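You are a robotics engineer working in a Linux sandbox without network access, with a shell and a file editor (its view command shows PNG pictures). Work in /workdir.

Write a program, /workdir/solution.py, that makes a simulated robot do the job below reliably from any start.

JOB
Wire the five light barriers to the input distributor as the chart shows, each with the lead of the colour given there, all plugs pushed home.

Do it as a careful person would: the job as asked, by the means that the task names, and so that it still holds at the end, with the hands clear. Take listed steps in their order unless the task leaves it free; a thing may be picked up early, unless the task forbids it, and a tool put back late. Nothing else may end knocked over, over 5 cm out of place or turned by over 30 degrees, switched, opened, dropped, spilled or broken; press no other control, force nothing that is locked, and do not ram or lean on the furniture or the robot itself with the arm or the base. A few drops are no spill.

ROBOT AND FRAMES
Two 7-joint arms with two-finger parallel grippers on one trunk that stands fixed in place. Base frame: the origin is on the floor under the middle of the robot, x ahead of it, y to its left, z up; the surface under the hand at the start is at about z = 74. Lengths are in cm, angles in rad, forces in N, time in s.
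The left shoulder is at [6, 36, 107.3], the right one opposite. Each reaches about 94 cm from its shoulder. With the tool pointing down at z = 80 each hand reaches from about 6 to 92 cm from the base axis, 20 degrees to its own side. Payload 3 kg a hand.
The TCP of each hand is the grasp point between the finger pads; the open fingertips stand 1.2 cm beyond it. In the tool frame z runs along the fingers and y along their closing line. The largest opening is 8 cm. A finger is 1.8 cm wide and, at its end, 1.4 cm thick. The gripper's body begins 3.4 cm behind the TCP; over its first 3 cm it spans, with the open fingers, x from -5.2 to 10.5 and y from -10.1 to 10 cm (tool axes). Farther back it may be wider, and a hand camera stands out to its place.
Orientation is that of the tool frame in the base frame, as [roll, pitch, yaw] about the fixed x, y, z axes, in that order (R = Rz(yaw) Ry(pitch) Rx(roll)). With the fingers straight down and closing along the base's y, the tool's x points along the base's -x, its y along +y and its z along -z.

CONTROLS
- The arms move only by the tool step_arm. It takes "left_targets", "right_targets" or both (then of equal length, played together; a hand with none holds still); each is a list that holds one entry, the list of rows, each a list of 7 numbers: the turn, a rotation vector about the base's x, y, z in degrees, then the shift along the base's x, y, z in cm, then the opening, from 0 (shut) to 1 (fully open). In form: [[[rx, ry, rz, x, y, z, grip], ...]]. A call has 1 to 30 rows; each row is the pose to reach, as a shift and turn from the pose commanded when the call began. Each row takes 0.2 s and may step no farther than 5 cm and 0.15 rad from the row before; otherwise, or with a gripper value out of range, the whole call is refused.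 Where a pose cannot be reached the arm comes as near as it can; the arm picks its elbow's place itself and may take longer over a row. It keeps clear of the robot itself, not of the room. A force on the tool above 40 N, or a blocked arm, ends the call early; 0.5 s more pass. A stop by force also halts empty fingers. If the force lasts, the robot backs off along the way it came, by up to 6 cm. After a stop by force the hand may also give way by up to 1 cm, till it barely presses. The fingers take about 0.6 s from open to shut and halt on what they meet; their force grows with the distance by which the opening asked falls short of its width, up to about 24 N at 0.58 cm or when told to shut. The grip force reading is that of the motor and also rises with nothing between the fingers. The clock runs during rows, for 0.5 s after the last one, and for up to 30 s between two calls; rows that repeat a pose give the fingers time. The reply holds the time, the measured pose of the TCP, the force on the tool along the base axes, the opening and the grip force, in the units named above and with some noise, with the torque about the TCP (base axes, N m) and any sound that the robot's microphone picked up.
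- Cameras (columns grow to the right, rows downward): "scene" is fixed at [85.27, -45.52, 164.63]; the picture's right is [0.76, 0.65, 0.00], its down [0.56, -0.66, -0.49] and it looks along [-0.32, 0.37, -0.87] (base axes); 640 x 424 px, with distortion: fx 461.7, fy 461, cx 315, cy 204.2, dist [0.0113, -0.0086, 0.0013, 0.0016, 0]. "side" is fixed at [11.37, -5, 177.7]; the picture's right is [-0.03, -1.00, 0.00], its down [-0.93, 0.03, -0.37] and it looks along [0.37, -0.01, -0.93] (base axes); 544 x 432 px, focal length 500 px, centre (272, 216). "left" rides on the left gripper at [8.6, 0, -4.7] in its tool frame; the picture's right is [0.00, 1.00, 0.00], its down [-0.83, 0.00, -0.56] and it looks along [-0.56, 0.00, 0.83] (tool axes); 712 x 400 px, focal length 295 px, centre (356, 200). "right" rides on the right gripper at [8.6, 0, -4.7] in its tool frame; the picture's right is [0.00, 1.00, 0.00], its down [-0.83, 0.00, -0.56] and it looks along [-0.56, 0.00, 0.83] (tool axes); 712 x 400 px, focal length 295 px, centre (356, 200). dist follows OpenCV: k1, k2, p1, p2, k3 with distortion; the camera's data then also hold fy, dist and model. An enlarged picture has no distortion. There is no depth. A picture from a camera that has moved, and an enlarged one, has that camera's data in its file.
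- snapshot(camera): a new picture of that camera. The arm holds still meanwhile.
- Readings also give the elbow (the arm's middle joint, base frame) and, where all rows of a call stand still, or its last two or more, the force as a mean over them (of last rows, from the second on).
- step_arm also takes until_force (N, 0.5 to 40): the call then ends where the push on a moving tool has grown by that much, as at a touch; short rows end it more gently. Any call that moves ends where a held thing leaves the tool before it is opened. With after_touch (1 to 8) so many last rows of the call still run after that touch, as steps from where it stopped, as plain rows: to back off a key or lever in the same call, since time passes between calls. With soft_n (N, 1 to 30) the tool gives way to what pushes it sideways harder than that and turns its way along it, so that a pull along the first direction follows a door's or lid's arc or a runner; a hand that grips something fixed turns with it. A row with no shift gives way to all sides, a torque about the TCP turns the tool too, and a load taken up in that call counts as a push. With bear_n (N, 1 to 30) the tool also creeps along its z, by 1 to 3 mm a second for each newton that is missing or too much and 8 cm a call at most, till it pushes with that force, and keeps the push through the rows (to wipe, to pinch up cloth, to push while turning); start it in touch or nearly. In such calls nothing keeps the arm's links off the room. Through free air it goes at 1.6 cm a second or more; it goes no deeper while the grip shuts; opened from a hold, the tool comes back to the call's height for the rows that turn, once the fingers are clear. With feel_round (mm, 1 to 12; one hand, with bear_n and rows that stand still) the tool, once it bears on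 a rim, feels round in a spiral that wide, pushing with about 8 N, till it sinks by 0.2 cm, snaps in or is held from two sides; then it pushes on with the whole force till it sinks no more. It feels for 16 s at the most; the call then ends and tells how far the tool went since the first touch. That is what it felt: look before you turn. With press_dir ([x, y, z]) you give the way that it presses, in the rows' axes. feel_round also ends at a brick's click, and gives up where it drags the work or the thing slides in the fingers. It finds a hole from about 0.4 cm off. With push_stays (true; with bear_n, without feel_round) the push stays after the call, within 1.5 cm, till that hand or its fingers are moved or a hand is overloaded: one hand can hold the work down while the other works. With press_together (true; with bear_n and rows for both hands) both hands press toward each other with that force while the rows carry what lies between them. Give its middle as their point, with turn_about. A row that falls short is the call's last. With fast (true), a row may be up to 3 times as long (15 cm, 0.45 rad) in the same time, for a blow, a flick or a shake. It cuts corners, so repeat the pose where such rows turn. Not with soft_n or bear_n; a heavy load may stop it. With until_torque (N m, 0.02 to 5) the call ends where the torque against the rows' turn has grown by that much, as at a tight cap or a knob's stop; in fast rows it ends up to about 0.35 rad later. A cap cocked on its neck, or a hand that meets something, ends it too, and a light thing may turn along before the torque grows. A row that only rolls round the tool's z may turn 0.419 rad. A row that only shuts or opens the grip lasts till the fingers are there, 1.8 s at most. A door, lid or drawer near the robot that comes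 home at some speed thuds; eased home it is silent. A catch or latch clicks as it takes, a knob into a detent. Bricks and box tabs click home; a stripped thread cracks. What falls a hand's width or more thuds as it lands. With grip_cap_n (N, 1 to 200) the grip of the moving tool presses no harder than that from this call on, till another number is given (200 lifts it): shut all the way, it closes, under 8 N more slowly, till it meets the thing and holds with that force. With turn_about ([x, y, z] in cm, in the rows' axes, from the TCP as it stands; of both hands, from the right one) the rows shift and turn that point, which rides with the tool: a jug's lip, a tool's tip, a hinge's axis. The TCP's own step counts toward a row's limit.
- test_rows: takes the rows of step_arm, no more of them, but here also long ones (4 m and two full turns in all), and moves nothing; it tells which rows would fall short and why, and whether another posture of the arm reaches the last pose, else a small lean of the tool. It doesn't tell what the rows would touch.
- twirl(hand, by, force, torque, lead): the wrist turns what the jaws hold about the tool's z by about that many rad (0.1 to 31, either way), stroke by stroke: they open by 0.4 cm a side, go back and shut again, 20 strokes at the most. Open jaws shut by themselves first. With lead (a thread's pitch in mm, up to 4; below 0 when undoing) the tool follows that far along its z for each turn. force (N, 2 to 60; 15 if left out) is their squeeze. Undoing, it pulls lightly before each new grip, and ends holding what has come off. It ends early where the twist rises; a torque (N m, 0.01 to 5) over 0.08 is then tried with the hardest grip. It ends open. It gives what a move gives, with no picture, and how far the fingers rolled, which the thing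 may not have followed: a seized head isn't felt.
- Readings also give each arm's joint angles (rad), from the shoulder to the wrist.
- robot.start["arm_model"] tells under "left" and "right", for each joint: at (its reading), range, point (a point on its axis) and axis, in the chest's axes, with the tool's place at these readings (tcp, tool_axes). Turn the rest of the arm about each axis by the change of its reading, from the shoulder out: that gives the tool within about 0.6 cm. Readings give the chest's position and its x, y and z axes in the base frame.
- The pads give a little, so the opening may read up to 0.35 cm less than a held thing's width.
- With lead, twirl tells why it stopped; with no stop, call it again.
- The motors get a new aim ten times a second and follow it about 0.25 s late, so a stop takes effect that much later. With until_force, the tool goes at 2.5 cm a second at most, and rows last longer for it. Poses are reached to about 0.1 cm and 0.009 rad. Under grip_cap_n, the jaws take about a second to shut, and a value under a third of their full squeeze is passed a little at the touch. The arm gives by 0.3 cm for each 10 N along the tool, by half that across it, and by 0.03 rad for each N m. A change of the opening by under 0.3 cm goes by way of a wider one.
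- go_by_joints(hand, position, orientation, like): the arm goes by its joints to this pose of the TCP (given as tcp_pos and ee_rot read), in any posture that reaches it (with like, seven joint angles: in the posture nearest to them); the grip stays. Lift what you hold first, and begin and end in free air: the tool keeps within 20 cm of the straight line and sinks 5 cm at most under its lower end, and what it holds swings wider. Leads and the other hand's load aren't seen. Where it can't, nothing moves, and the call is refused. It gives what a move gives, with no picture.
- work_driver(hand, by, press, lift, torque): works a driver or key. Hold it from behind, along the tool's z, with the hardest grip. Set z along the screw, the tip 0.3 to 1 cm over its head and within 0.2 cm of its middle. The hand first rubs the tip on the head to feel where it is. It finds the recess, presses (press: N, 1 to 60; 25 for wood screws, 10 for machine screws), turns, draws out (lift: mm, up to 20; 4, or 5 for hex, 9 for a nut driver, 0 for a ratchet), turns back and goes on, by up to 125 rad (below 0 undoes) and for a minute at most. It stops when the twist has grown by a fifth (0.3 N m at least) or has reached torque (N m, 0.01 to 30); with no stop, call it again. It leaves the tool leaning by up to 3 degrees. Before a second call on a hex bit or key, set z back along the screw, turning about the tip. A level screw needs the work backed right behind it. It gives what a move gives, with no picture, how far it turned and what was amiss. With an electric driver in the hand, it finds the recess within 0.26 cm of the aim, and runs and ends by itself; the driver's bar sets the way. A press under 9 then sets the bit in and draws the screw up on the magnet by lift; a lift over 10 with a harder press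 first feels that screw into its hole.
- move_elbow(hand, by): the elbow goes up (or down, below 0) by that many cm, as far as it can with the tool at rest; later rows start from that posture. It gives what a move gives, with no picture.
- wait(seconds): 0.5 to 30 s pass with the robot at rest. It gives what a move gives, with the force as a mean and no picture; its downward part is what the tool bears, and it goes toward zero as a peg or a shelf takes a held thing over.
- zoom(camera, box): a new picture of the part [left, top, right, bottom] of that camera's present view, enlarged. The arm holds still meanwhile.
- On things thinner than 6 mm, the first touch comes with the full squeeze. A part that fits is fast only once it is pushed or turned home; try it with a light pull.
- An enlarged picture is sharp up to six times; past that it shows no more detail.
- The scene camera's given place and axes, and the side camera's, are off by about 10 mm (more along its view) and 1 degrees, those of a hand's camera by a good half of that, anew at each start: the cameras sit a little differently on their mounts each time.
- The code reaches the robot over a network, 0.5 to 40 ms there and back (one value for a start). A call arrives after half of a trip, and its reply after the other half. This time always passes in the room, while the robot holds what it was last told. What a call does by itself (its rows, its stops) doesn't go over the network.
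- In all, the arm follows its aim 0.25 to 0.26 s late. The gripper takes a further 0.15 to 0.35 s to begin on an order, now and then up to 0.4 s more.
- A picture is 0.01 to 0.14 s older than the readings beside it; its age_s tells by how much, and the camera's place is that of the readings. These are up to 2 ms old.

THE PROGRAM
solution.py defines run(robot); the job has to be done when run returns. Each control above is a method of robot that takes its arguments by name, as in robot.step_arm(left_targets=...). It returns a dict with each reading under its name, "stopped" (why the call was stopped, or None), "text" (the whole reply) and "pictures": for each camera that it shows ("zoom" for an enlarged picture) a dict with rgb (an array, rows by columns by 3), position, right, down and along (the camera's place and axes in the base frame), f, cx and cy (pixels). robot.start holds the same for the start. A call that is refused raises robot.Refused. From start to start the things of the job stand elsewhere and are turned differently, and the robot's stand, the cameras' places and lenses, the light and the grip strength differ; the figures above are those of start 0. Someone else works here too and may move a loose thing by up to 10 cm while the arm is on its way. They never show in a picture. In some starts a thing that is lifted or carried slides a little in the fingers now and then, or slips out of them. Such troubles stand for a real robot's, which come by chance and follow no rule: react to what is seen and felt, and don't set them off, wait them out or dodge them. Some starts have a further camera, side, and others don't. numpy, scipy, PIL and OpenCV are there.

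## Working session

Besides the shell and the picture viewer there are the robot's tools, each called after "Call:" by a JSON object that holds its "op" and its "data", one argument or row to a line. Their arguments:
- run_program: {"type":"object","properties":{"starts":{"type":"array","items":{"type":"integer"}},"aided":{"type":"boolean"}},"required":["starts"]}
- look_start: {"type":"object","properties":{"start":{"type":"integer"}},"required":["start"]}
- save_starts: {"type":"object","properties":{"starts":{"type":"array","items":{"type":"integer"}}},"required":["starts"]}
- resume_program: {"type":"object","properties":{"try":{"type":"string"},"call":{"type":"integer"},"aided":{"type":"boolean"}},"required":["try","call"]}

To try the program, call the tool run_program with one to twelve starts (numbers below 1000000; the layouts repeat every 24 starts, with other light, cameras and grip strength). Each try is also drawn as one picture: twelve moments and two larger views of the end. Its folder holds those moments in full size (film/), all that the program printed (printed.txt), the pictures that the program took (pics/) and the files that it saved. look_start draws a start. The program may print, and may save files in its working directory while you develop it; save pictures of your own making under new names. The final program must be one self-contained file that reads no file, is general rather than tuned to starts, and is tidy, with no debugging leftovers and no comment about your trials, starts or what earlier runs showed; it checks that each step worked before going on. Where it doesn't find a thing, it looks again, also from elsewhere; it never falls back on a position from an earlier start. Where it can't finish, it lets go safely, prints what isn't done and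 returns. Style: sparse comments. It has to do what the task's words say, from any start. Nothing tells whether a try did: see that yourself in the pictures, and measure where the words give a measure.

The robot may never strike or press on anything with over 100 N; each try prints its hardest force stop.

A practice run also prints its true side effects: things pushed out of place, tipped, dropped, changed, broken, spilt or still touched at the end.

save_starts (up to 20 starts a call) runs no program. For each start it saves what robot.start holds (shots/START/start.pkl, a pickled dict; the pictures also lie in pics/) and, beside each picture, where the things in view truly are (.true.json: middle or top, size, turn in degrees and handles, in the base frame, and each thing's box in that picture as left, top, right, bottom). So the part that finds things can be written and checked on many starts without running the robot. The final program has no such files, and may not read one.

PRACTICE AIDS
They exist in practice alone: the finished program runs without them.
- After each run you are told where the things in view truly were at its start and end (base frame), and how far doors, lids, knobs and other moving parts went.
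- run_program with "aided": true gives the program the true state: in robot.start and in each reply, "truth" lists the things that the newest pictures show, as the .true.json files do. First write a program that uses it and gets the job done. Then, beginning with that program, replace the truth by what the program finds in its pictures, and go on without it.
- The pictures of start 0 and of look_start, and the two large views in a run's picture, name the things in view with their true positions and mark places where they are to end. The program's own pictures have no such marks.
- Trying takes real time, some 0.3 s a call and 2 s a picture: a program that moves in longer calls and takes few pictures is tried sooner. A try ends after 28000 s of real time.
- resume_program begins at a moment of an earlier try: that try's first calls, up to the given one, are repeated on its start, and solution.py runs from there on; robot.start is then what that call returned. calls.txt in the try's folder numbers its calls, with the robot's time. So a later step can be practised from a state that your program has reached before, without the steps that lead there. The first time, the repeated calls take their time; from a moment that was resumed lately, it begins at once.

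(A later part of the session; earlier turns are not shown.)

View /workdir/view/f1.png

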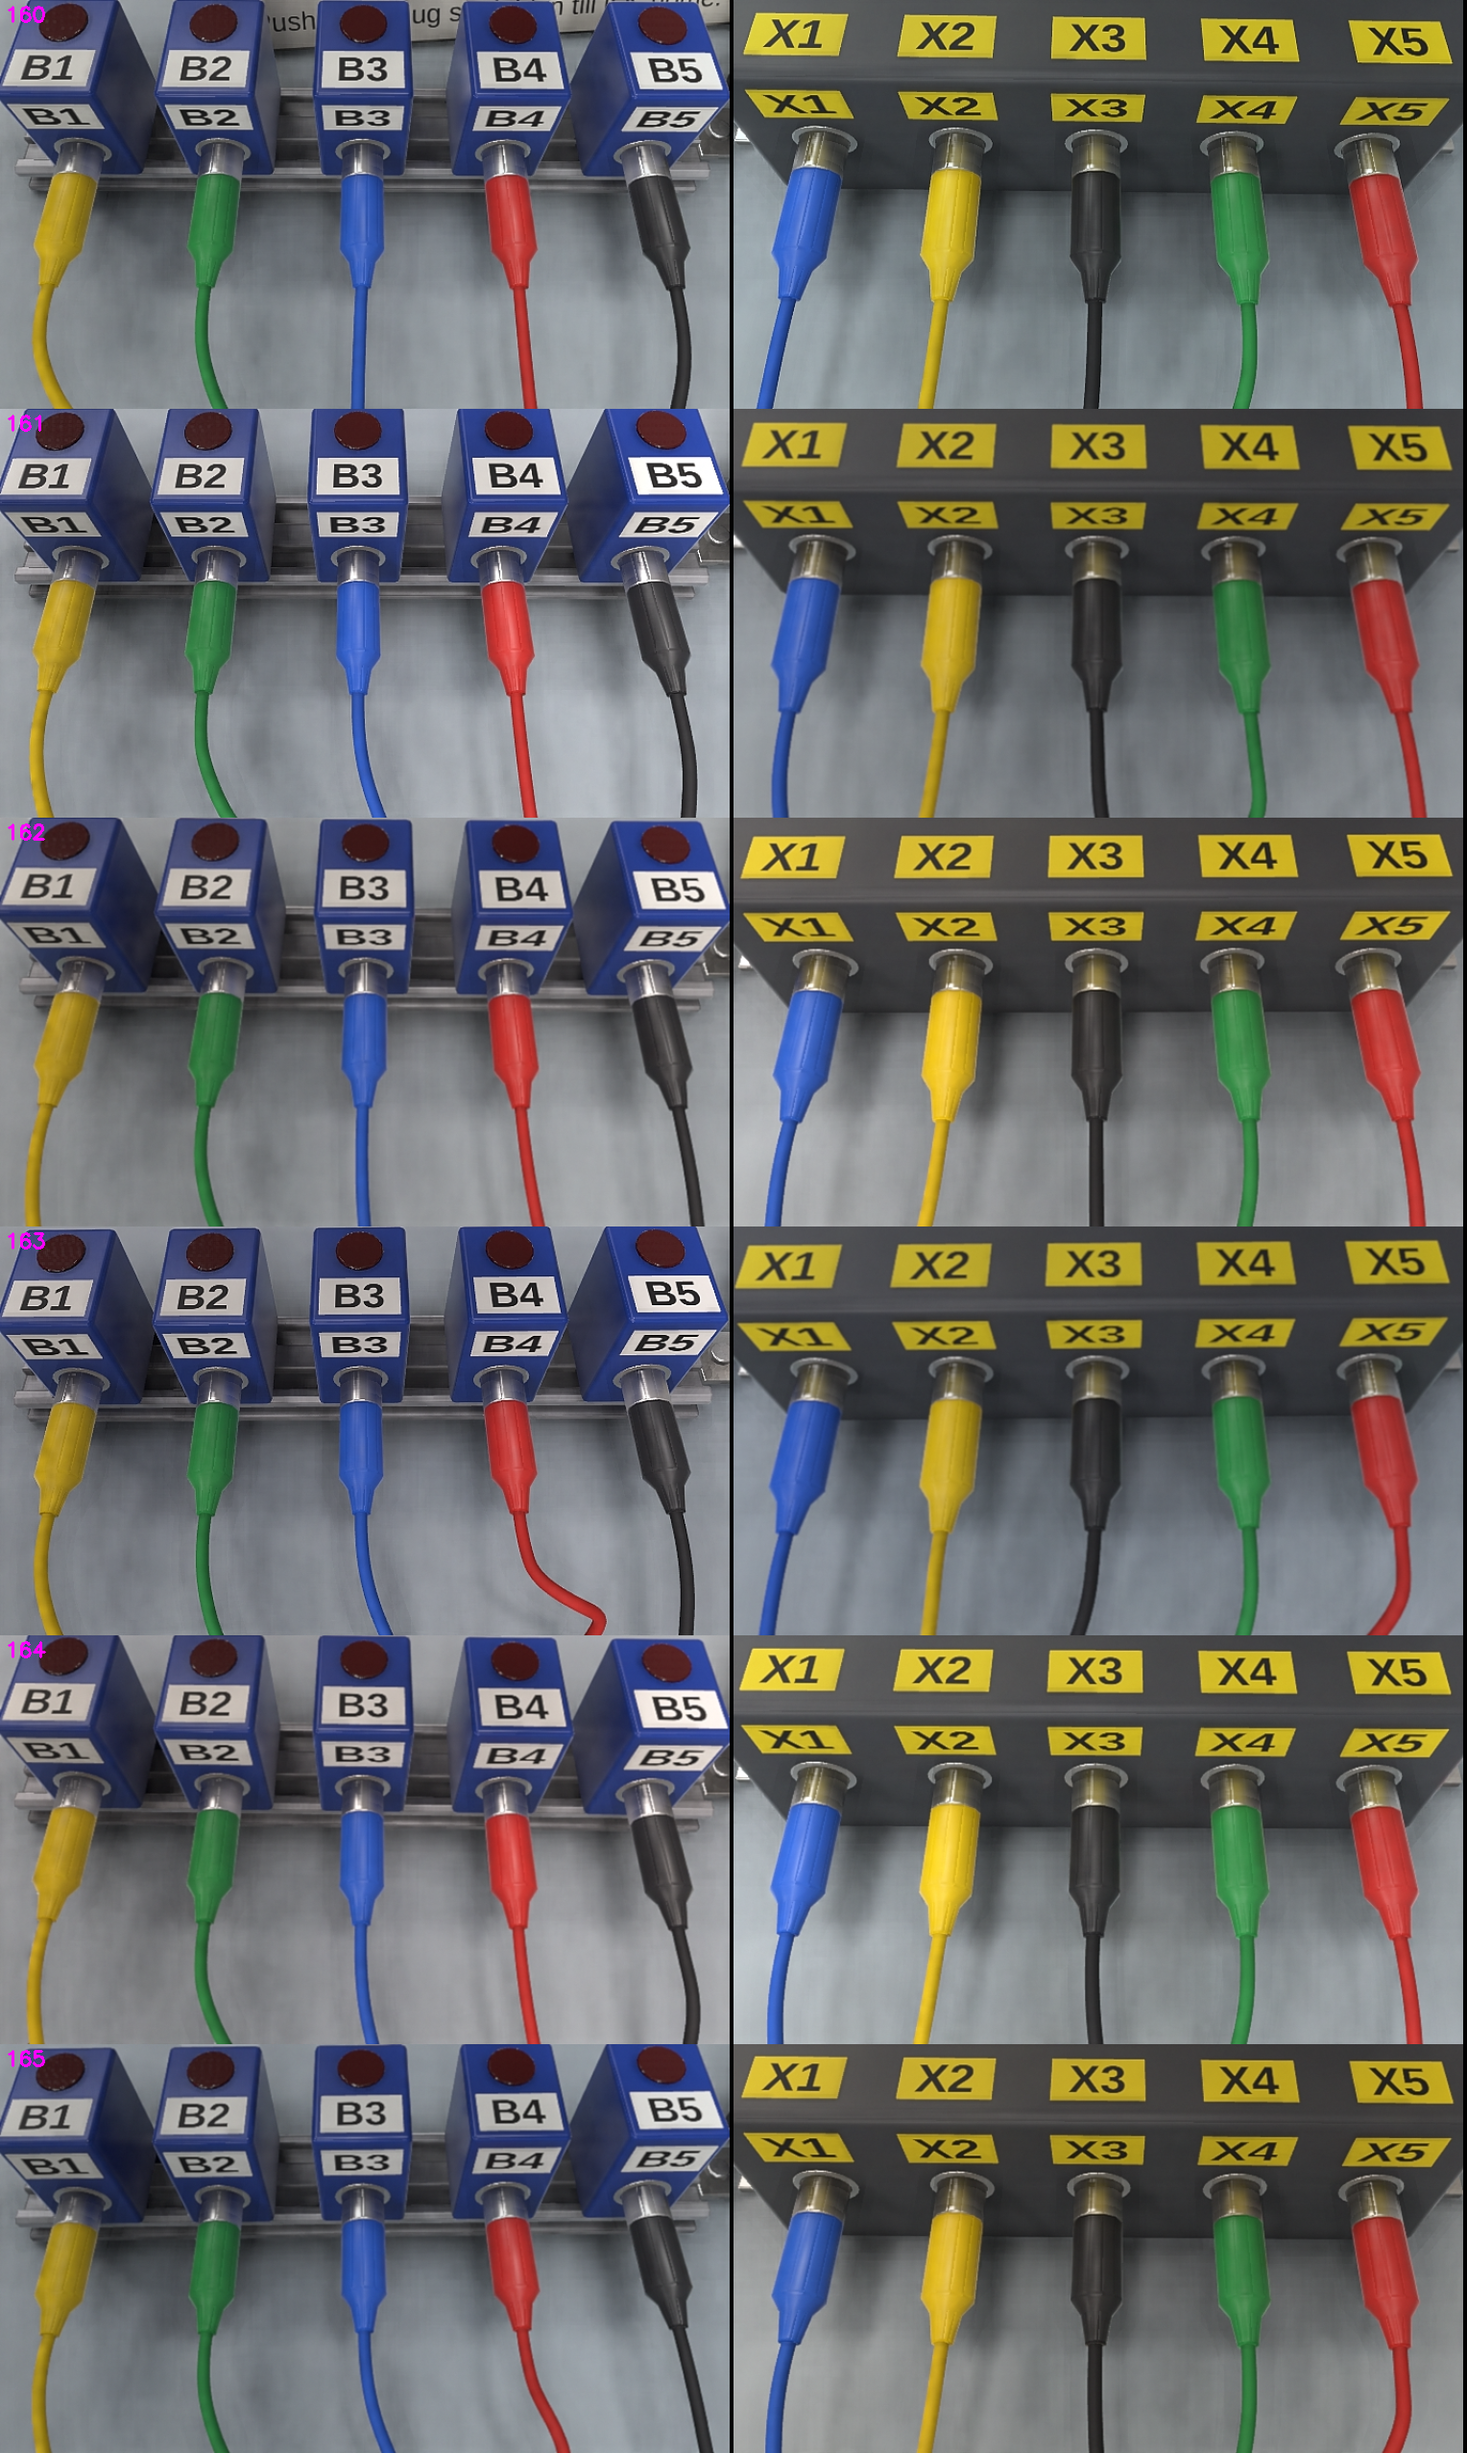

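View /workdir/view/f2.png

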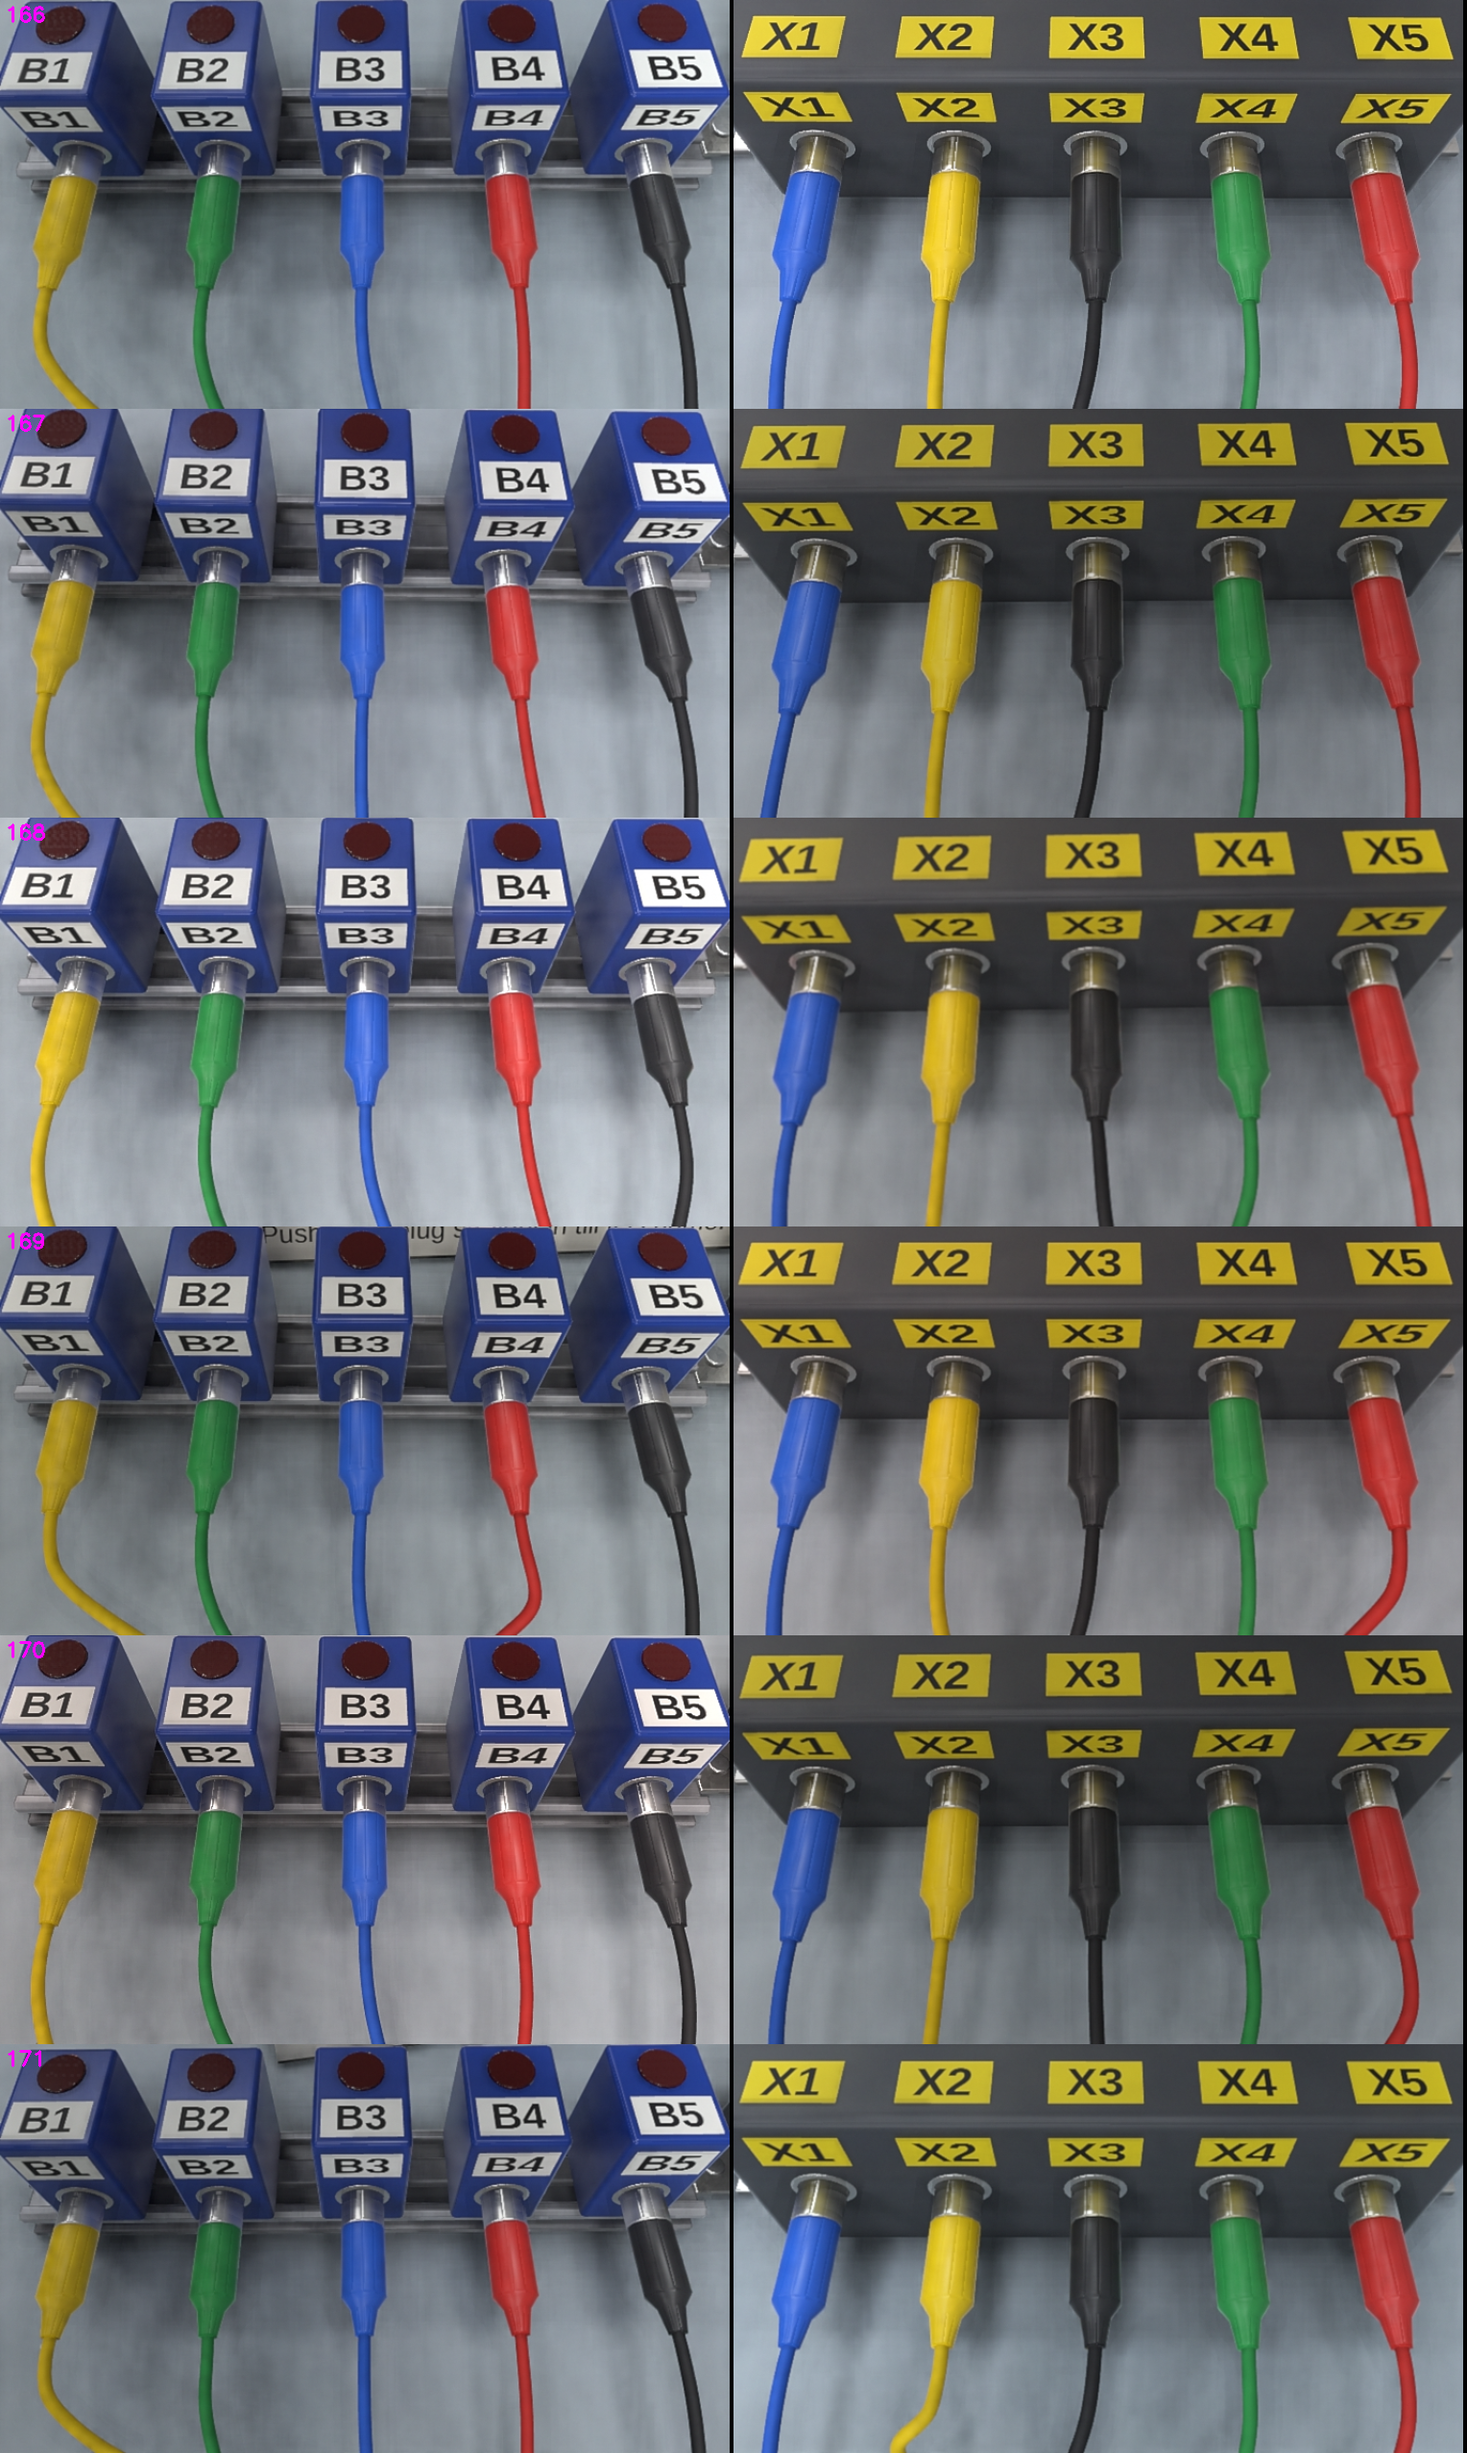

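```bash
cd /workdir; cmp solution.py runs/040_start171/solution.py && echo "same as tested"; grep -nE "^(import|from) " solution.py; grep -nE "print\(" solution.py; grep -nE "#" solution.py | cut -c1-140; grep -niE "start [0-9]|trial|debug|earlier run|truth|pickle|open\(" solution.py; tail -25 solution.py
```

```text
same as tested
2:import collections
3:import contextlib
4:import itertools
5:import math
6:import re
8:import cv2
9:import numpy as np
10:from numpy.lib.stride_tricks import sliding_window_view
11:from scipy import ndimage
12:from scipy.optimize import least_squares, minimize
13:from scipy.sparse import csgraph, csr_matrix
14:from scipy.spatial.transform import Rotation
1705:            print(f'Trying again: {mishap}.')
1780:                print(f'Trying again: {mishap}.')
1792:        print('All ten plugs are home.' if len(home) == 10 else f'Not done: {", ".join(undone) or "all wiring"}.')
1801:        print(f'Stopped: {reason}.')
16:# Lengths are in cm, angles in degrees unless named otherwise.
149:# ---------------------------------------------------------------- sockets
263:# ---------------------------------------------------------------- colours and print
265:# The leads' colours as multiples of a neutral background.
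371:# ---------------------------------------------------------------- bench
423:# ---------------------------------------------------------------- plugs
428:# Convex parts of a plug, each with (distance from the tip, radius) of its rings.
486:        # Unlike a thin cable, a black plug is darker than the shadows around it.
554:    # An edge well inside home is a misreading, so it counts as a gap too.
596:# ---------------------------------------------------------------- layout
598:# A seated plug's cable may still be off the table this far from it.
735:# ---------------------------------------------------------------- grasps
742:# The undersides of gripper body, bracket and camera, and a finger from its pad outward (tool axes).
847:    # Shutting, the fingers square the plug, which mustn't swing its ends into a neighbour.
900:# ---------------------------------------------------------------- plans
902:# Between the middles of a straight lead's plugs.
1189:# ---------------------------------------------------------------- arms
1361:# ---------------------------------------------------------------- the job
1364:# The gap that a plug at home may seem to have: at the first look, and after it was pressed in once or twice.
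1367:# Yaw, pitch, roll and distance of the views from which the sockets and the cameras' mounts are measured.
1369:# Inward, outward, height and pitch of the hands for a look at the leads; later ones are for a second look.
1540:            # The fingers go in shut and part the cables as they open.
1659:                # A tilted plug jams. If its tip was where it should be, its rear must be held too high.
                    return
            except Mishap as mishap:
                print(f'Trying again: {mishap}.')
                for hand in HANDS:
                    self.let_go(hand)

    def finish(self):
        for hand in HANDS:
            self.let_go(hand)
        if self.bench:
            self.arms.move_both({hand: [self.bench_pose(hand, -22, 26, 30)] for hand in HANDS})
        home = set(self.seated) - {socket for _, socket, _ in self.proud}
        undone = [f'{socket.colour} lead to {socket.name}' for sockets in self.sockets.values()
                  for socket in sockets.values() if socket not in home]
        print('All ten plugs are home.' if len(home) == 10 else f'Not done: {", ".join(undone) or "all wiring"}.')


def run(robot):
    job = Job(robot)
    try:
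        job.prepare()
        job.wire()
    except (Mishap, robot.Refused) as reason:
        print(f'Stopped: {reason}.')
    job.finish()
```

View /workdir/runs/040_start171/film.png

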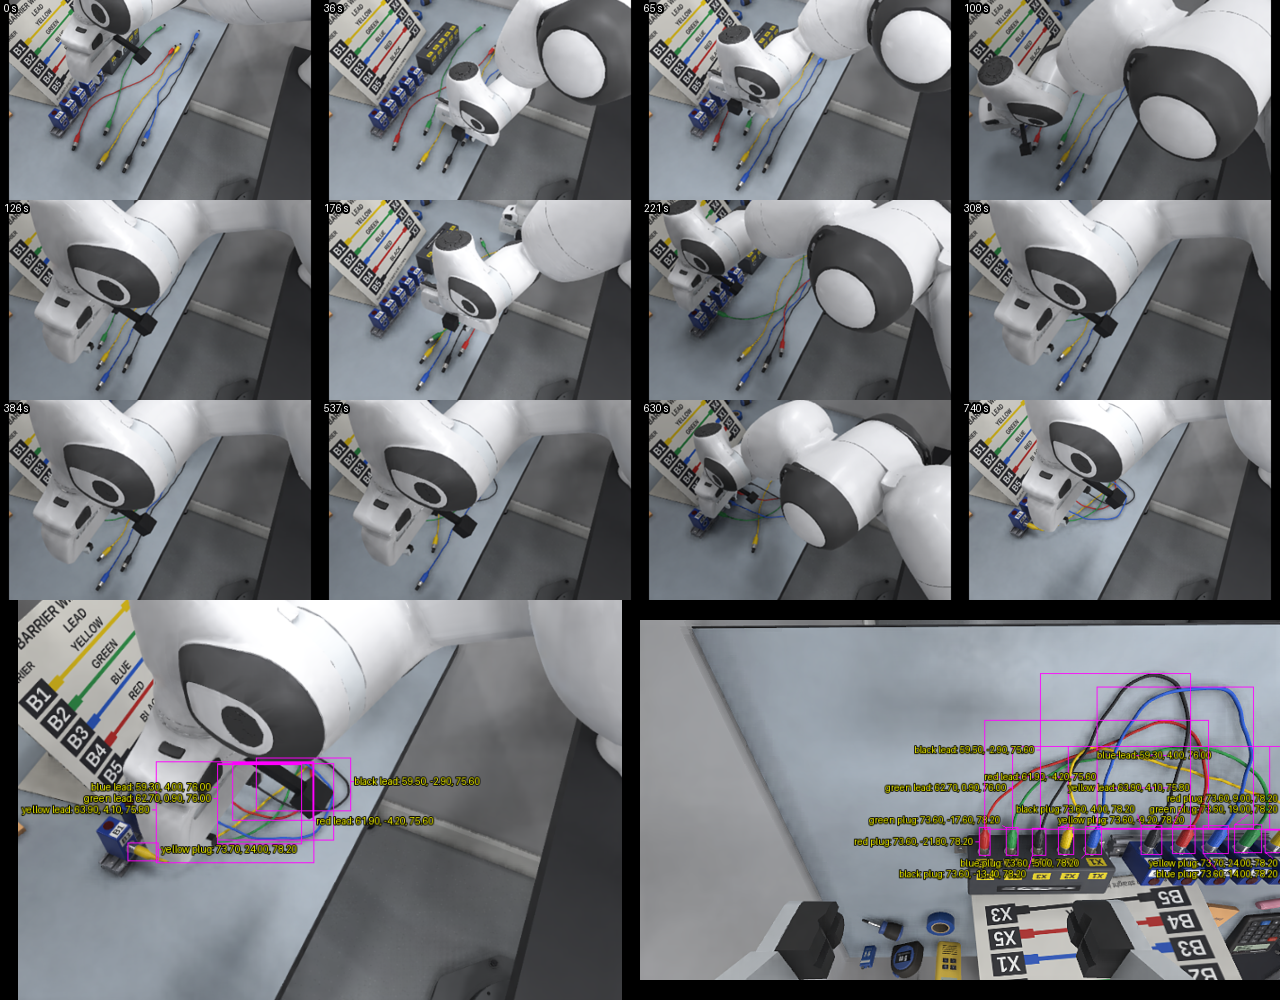

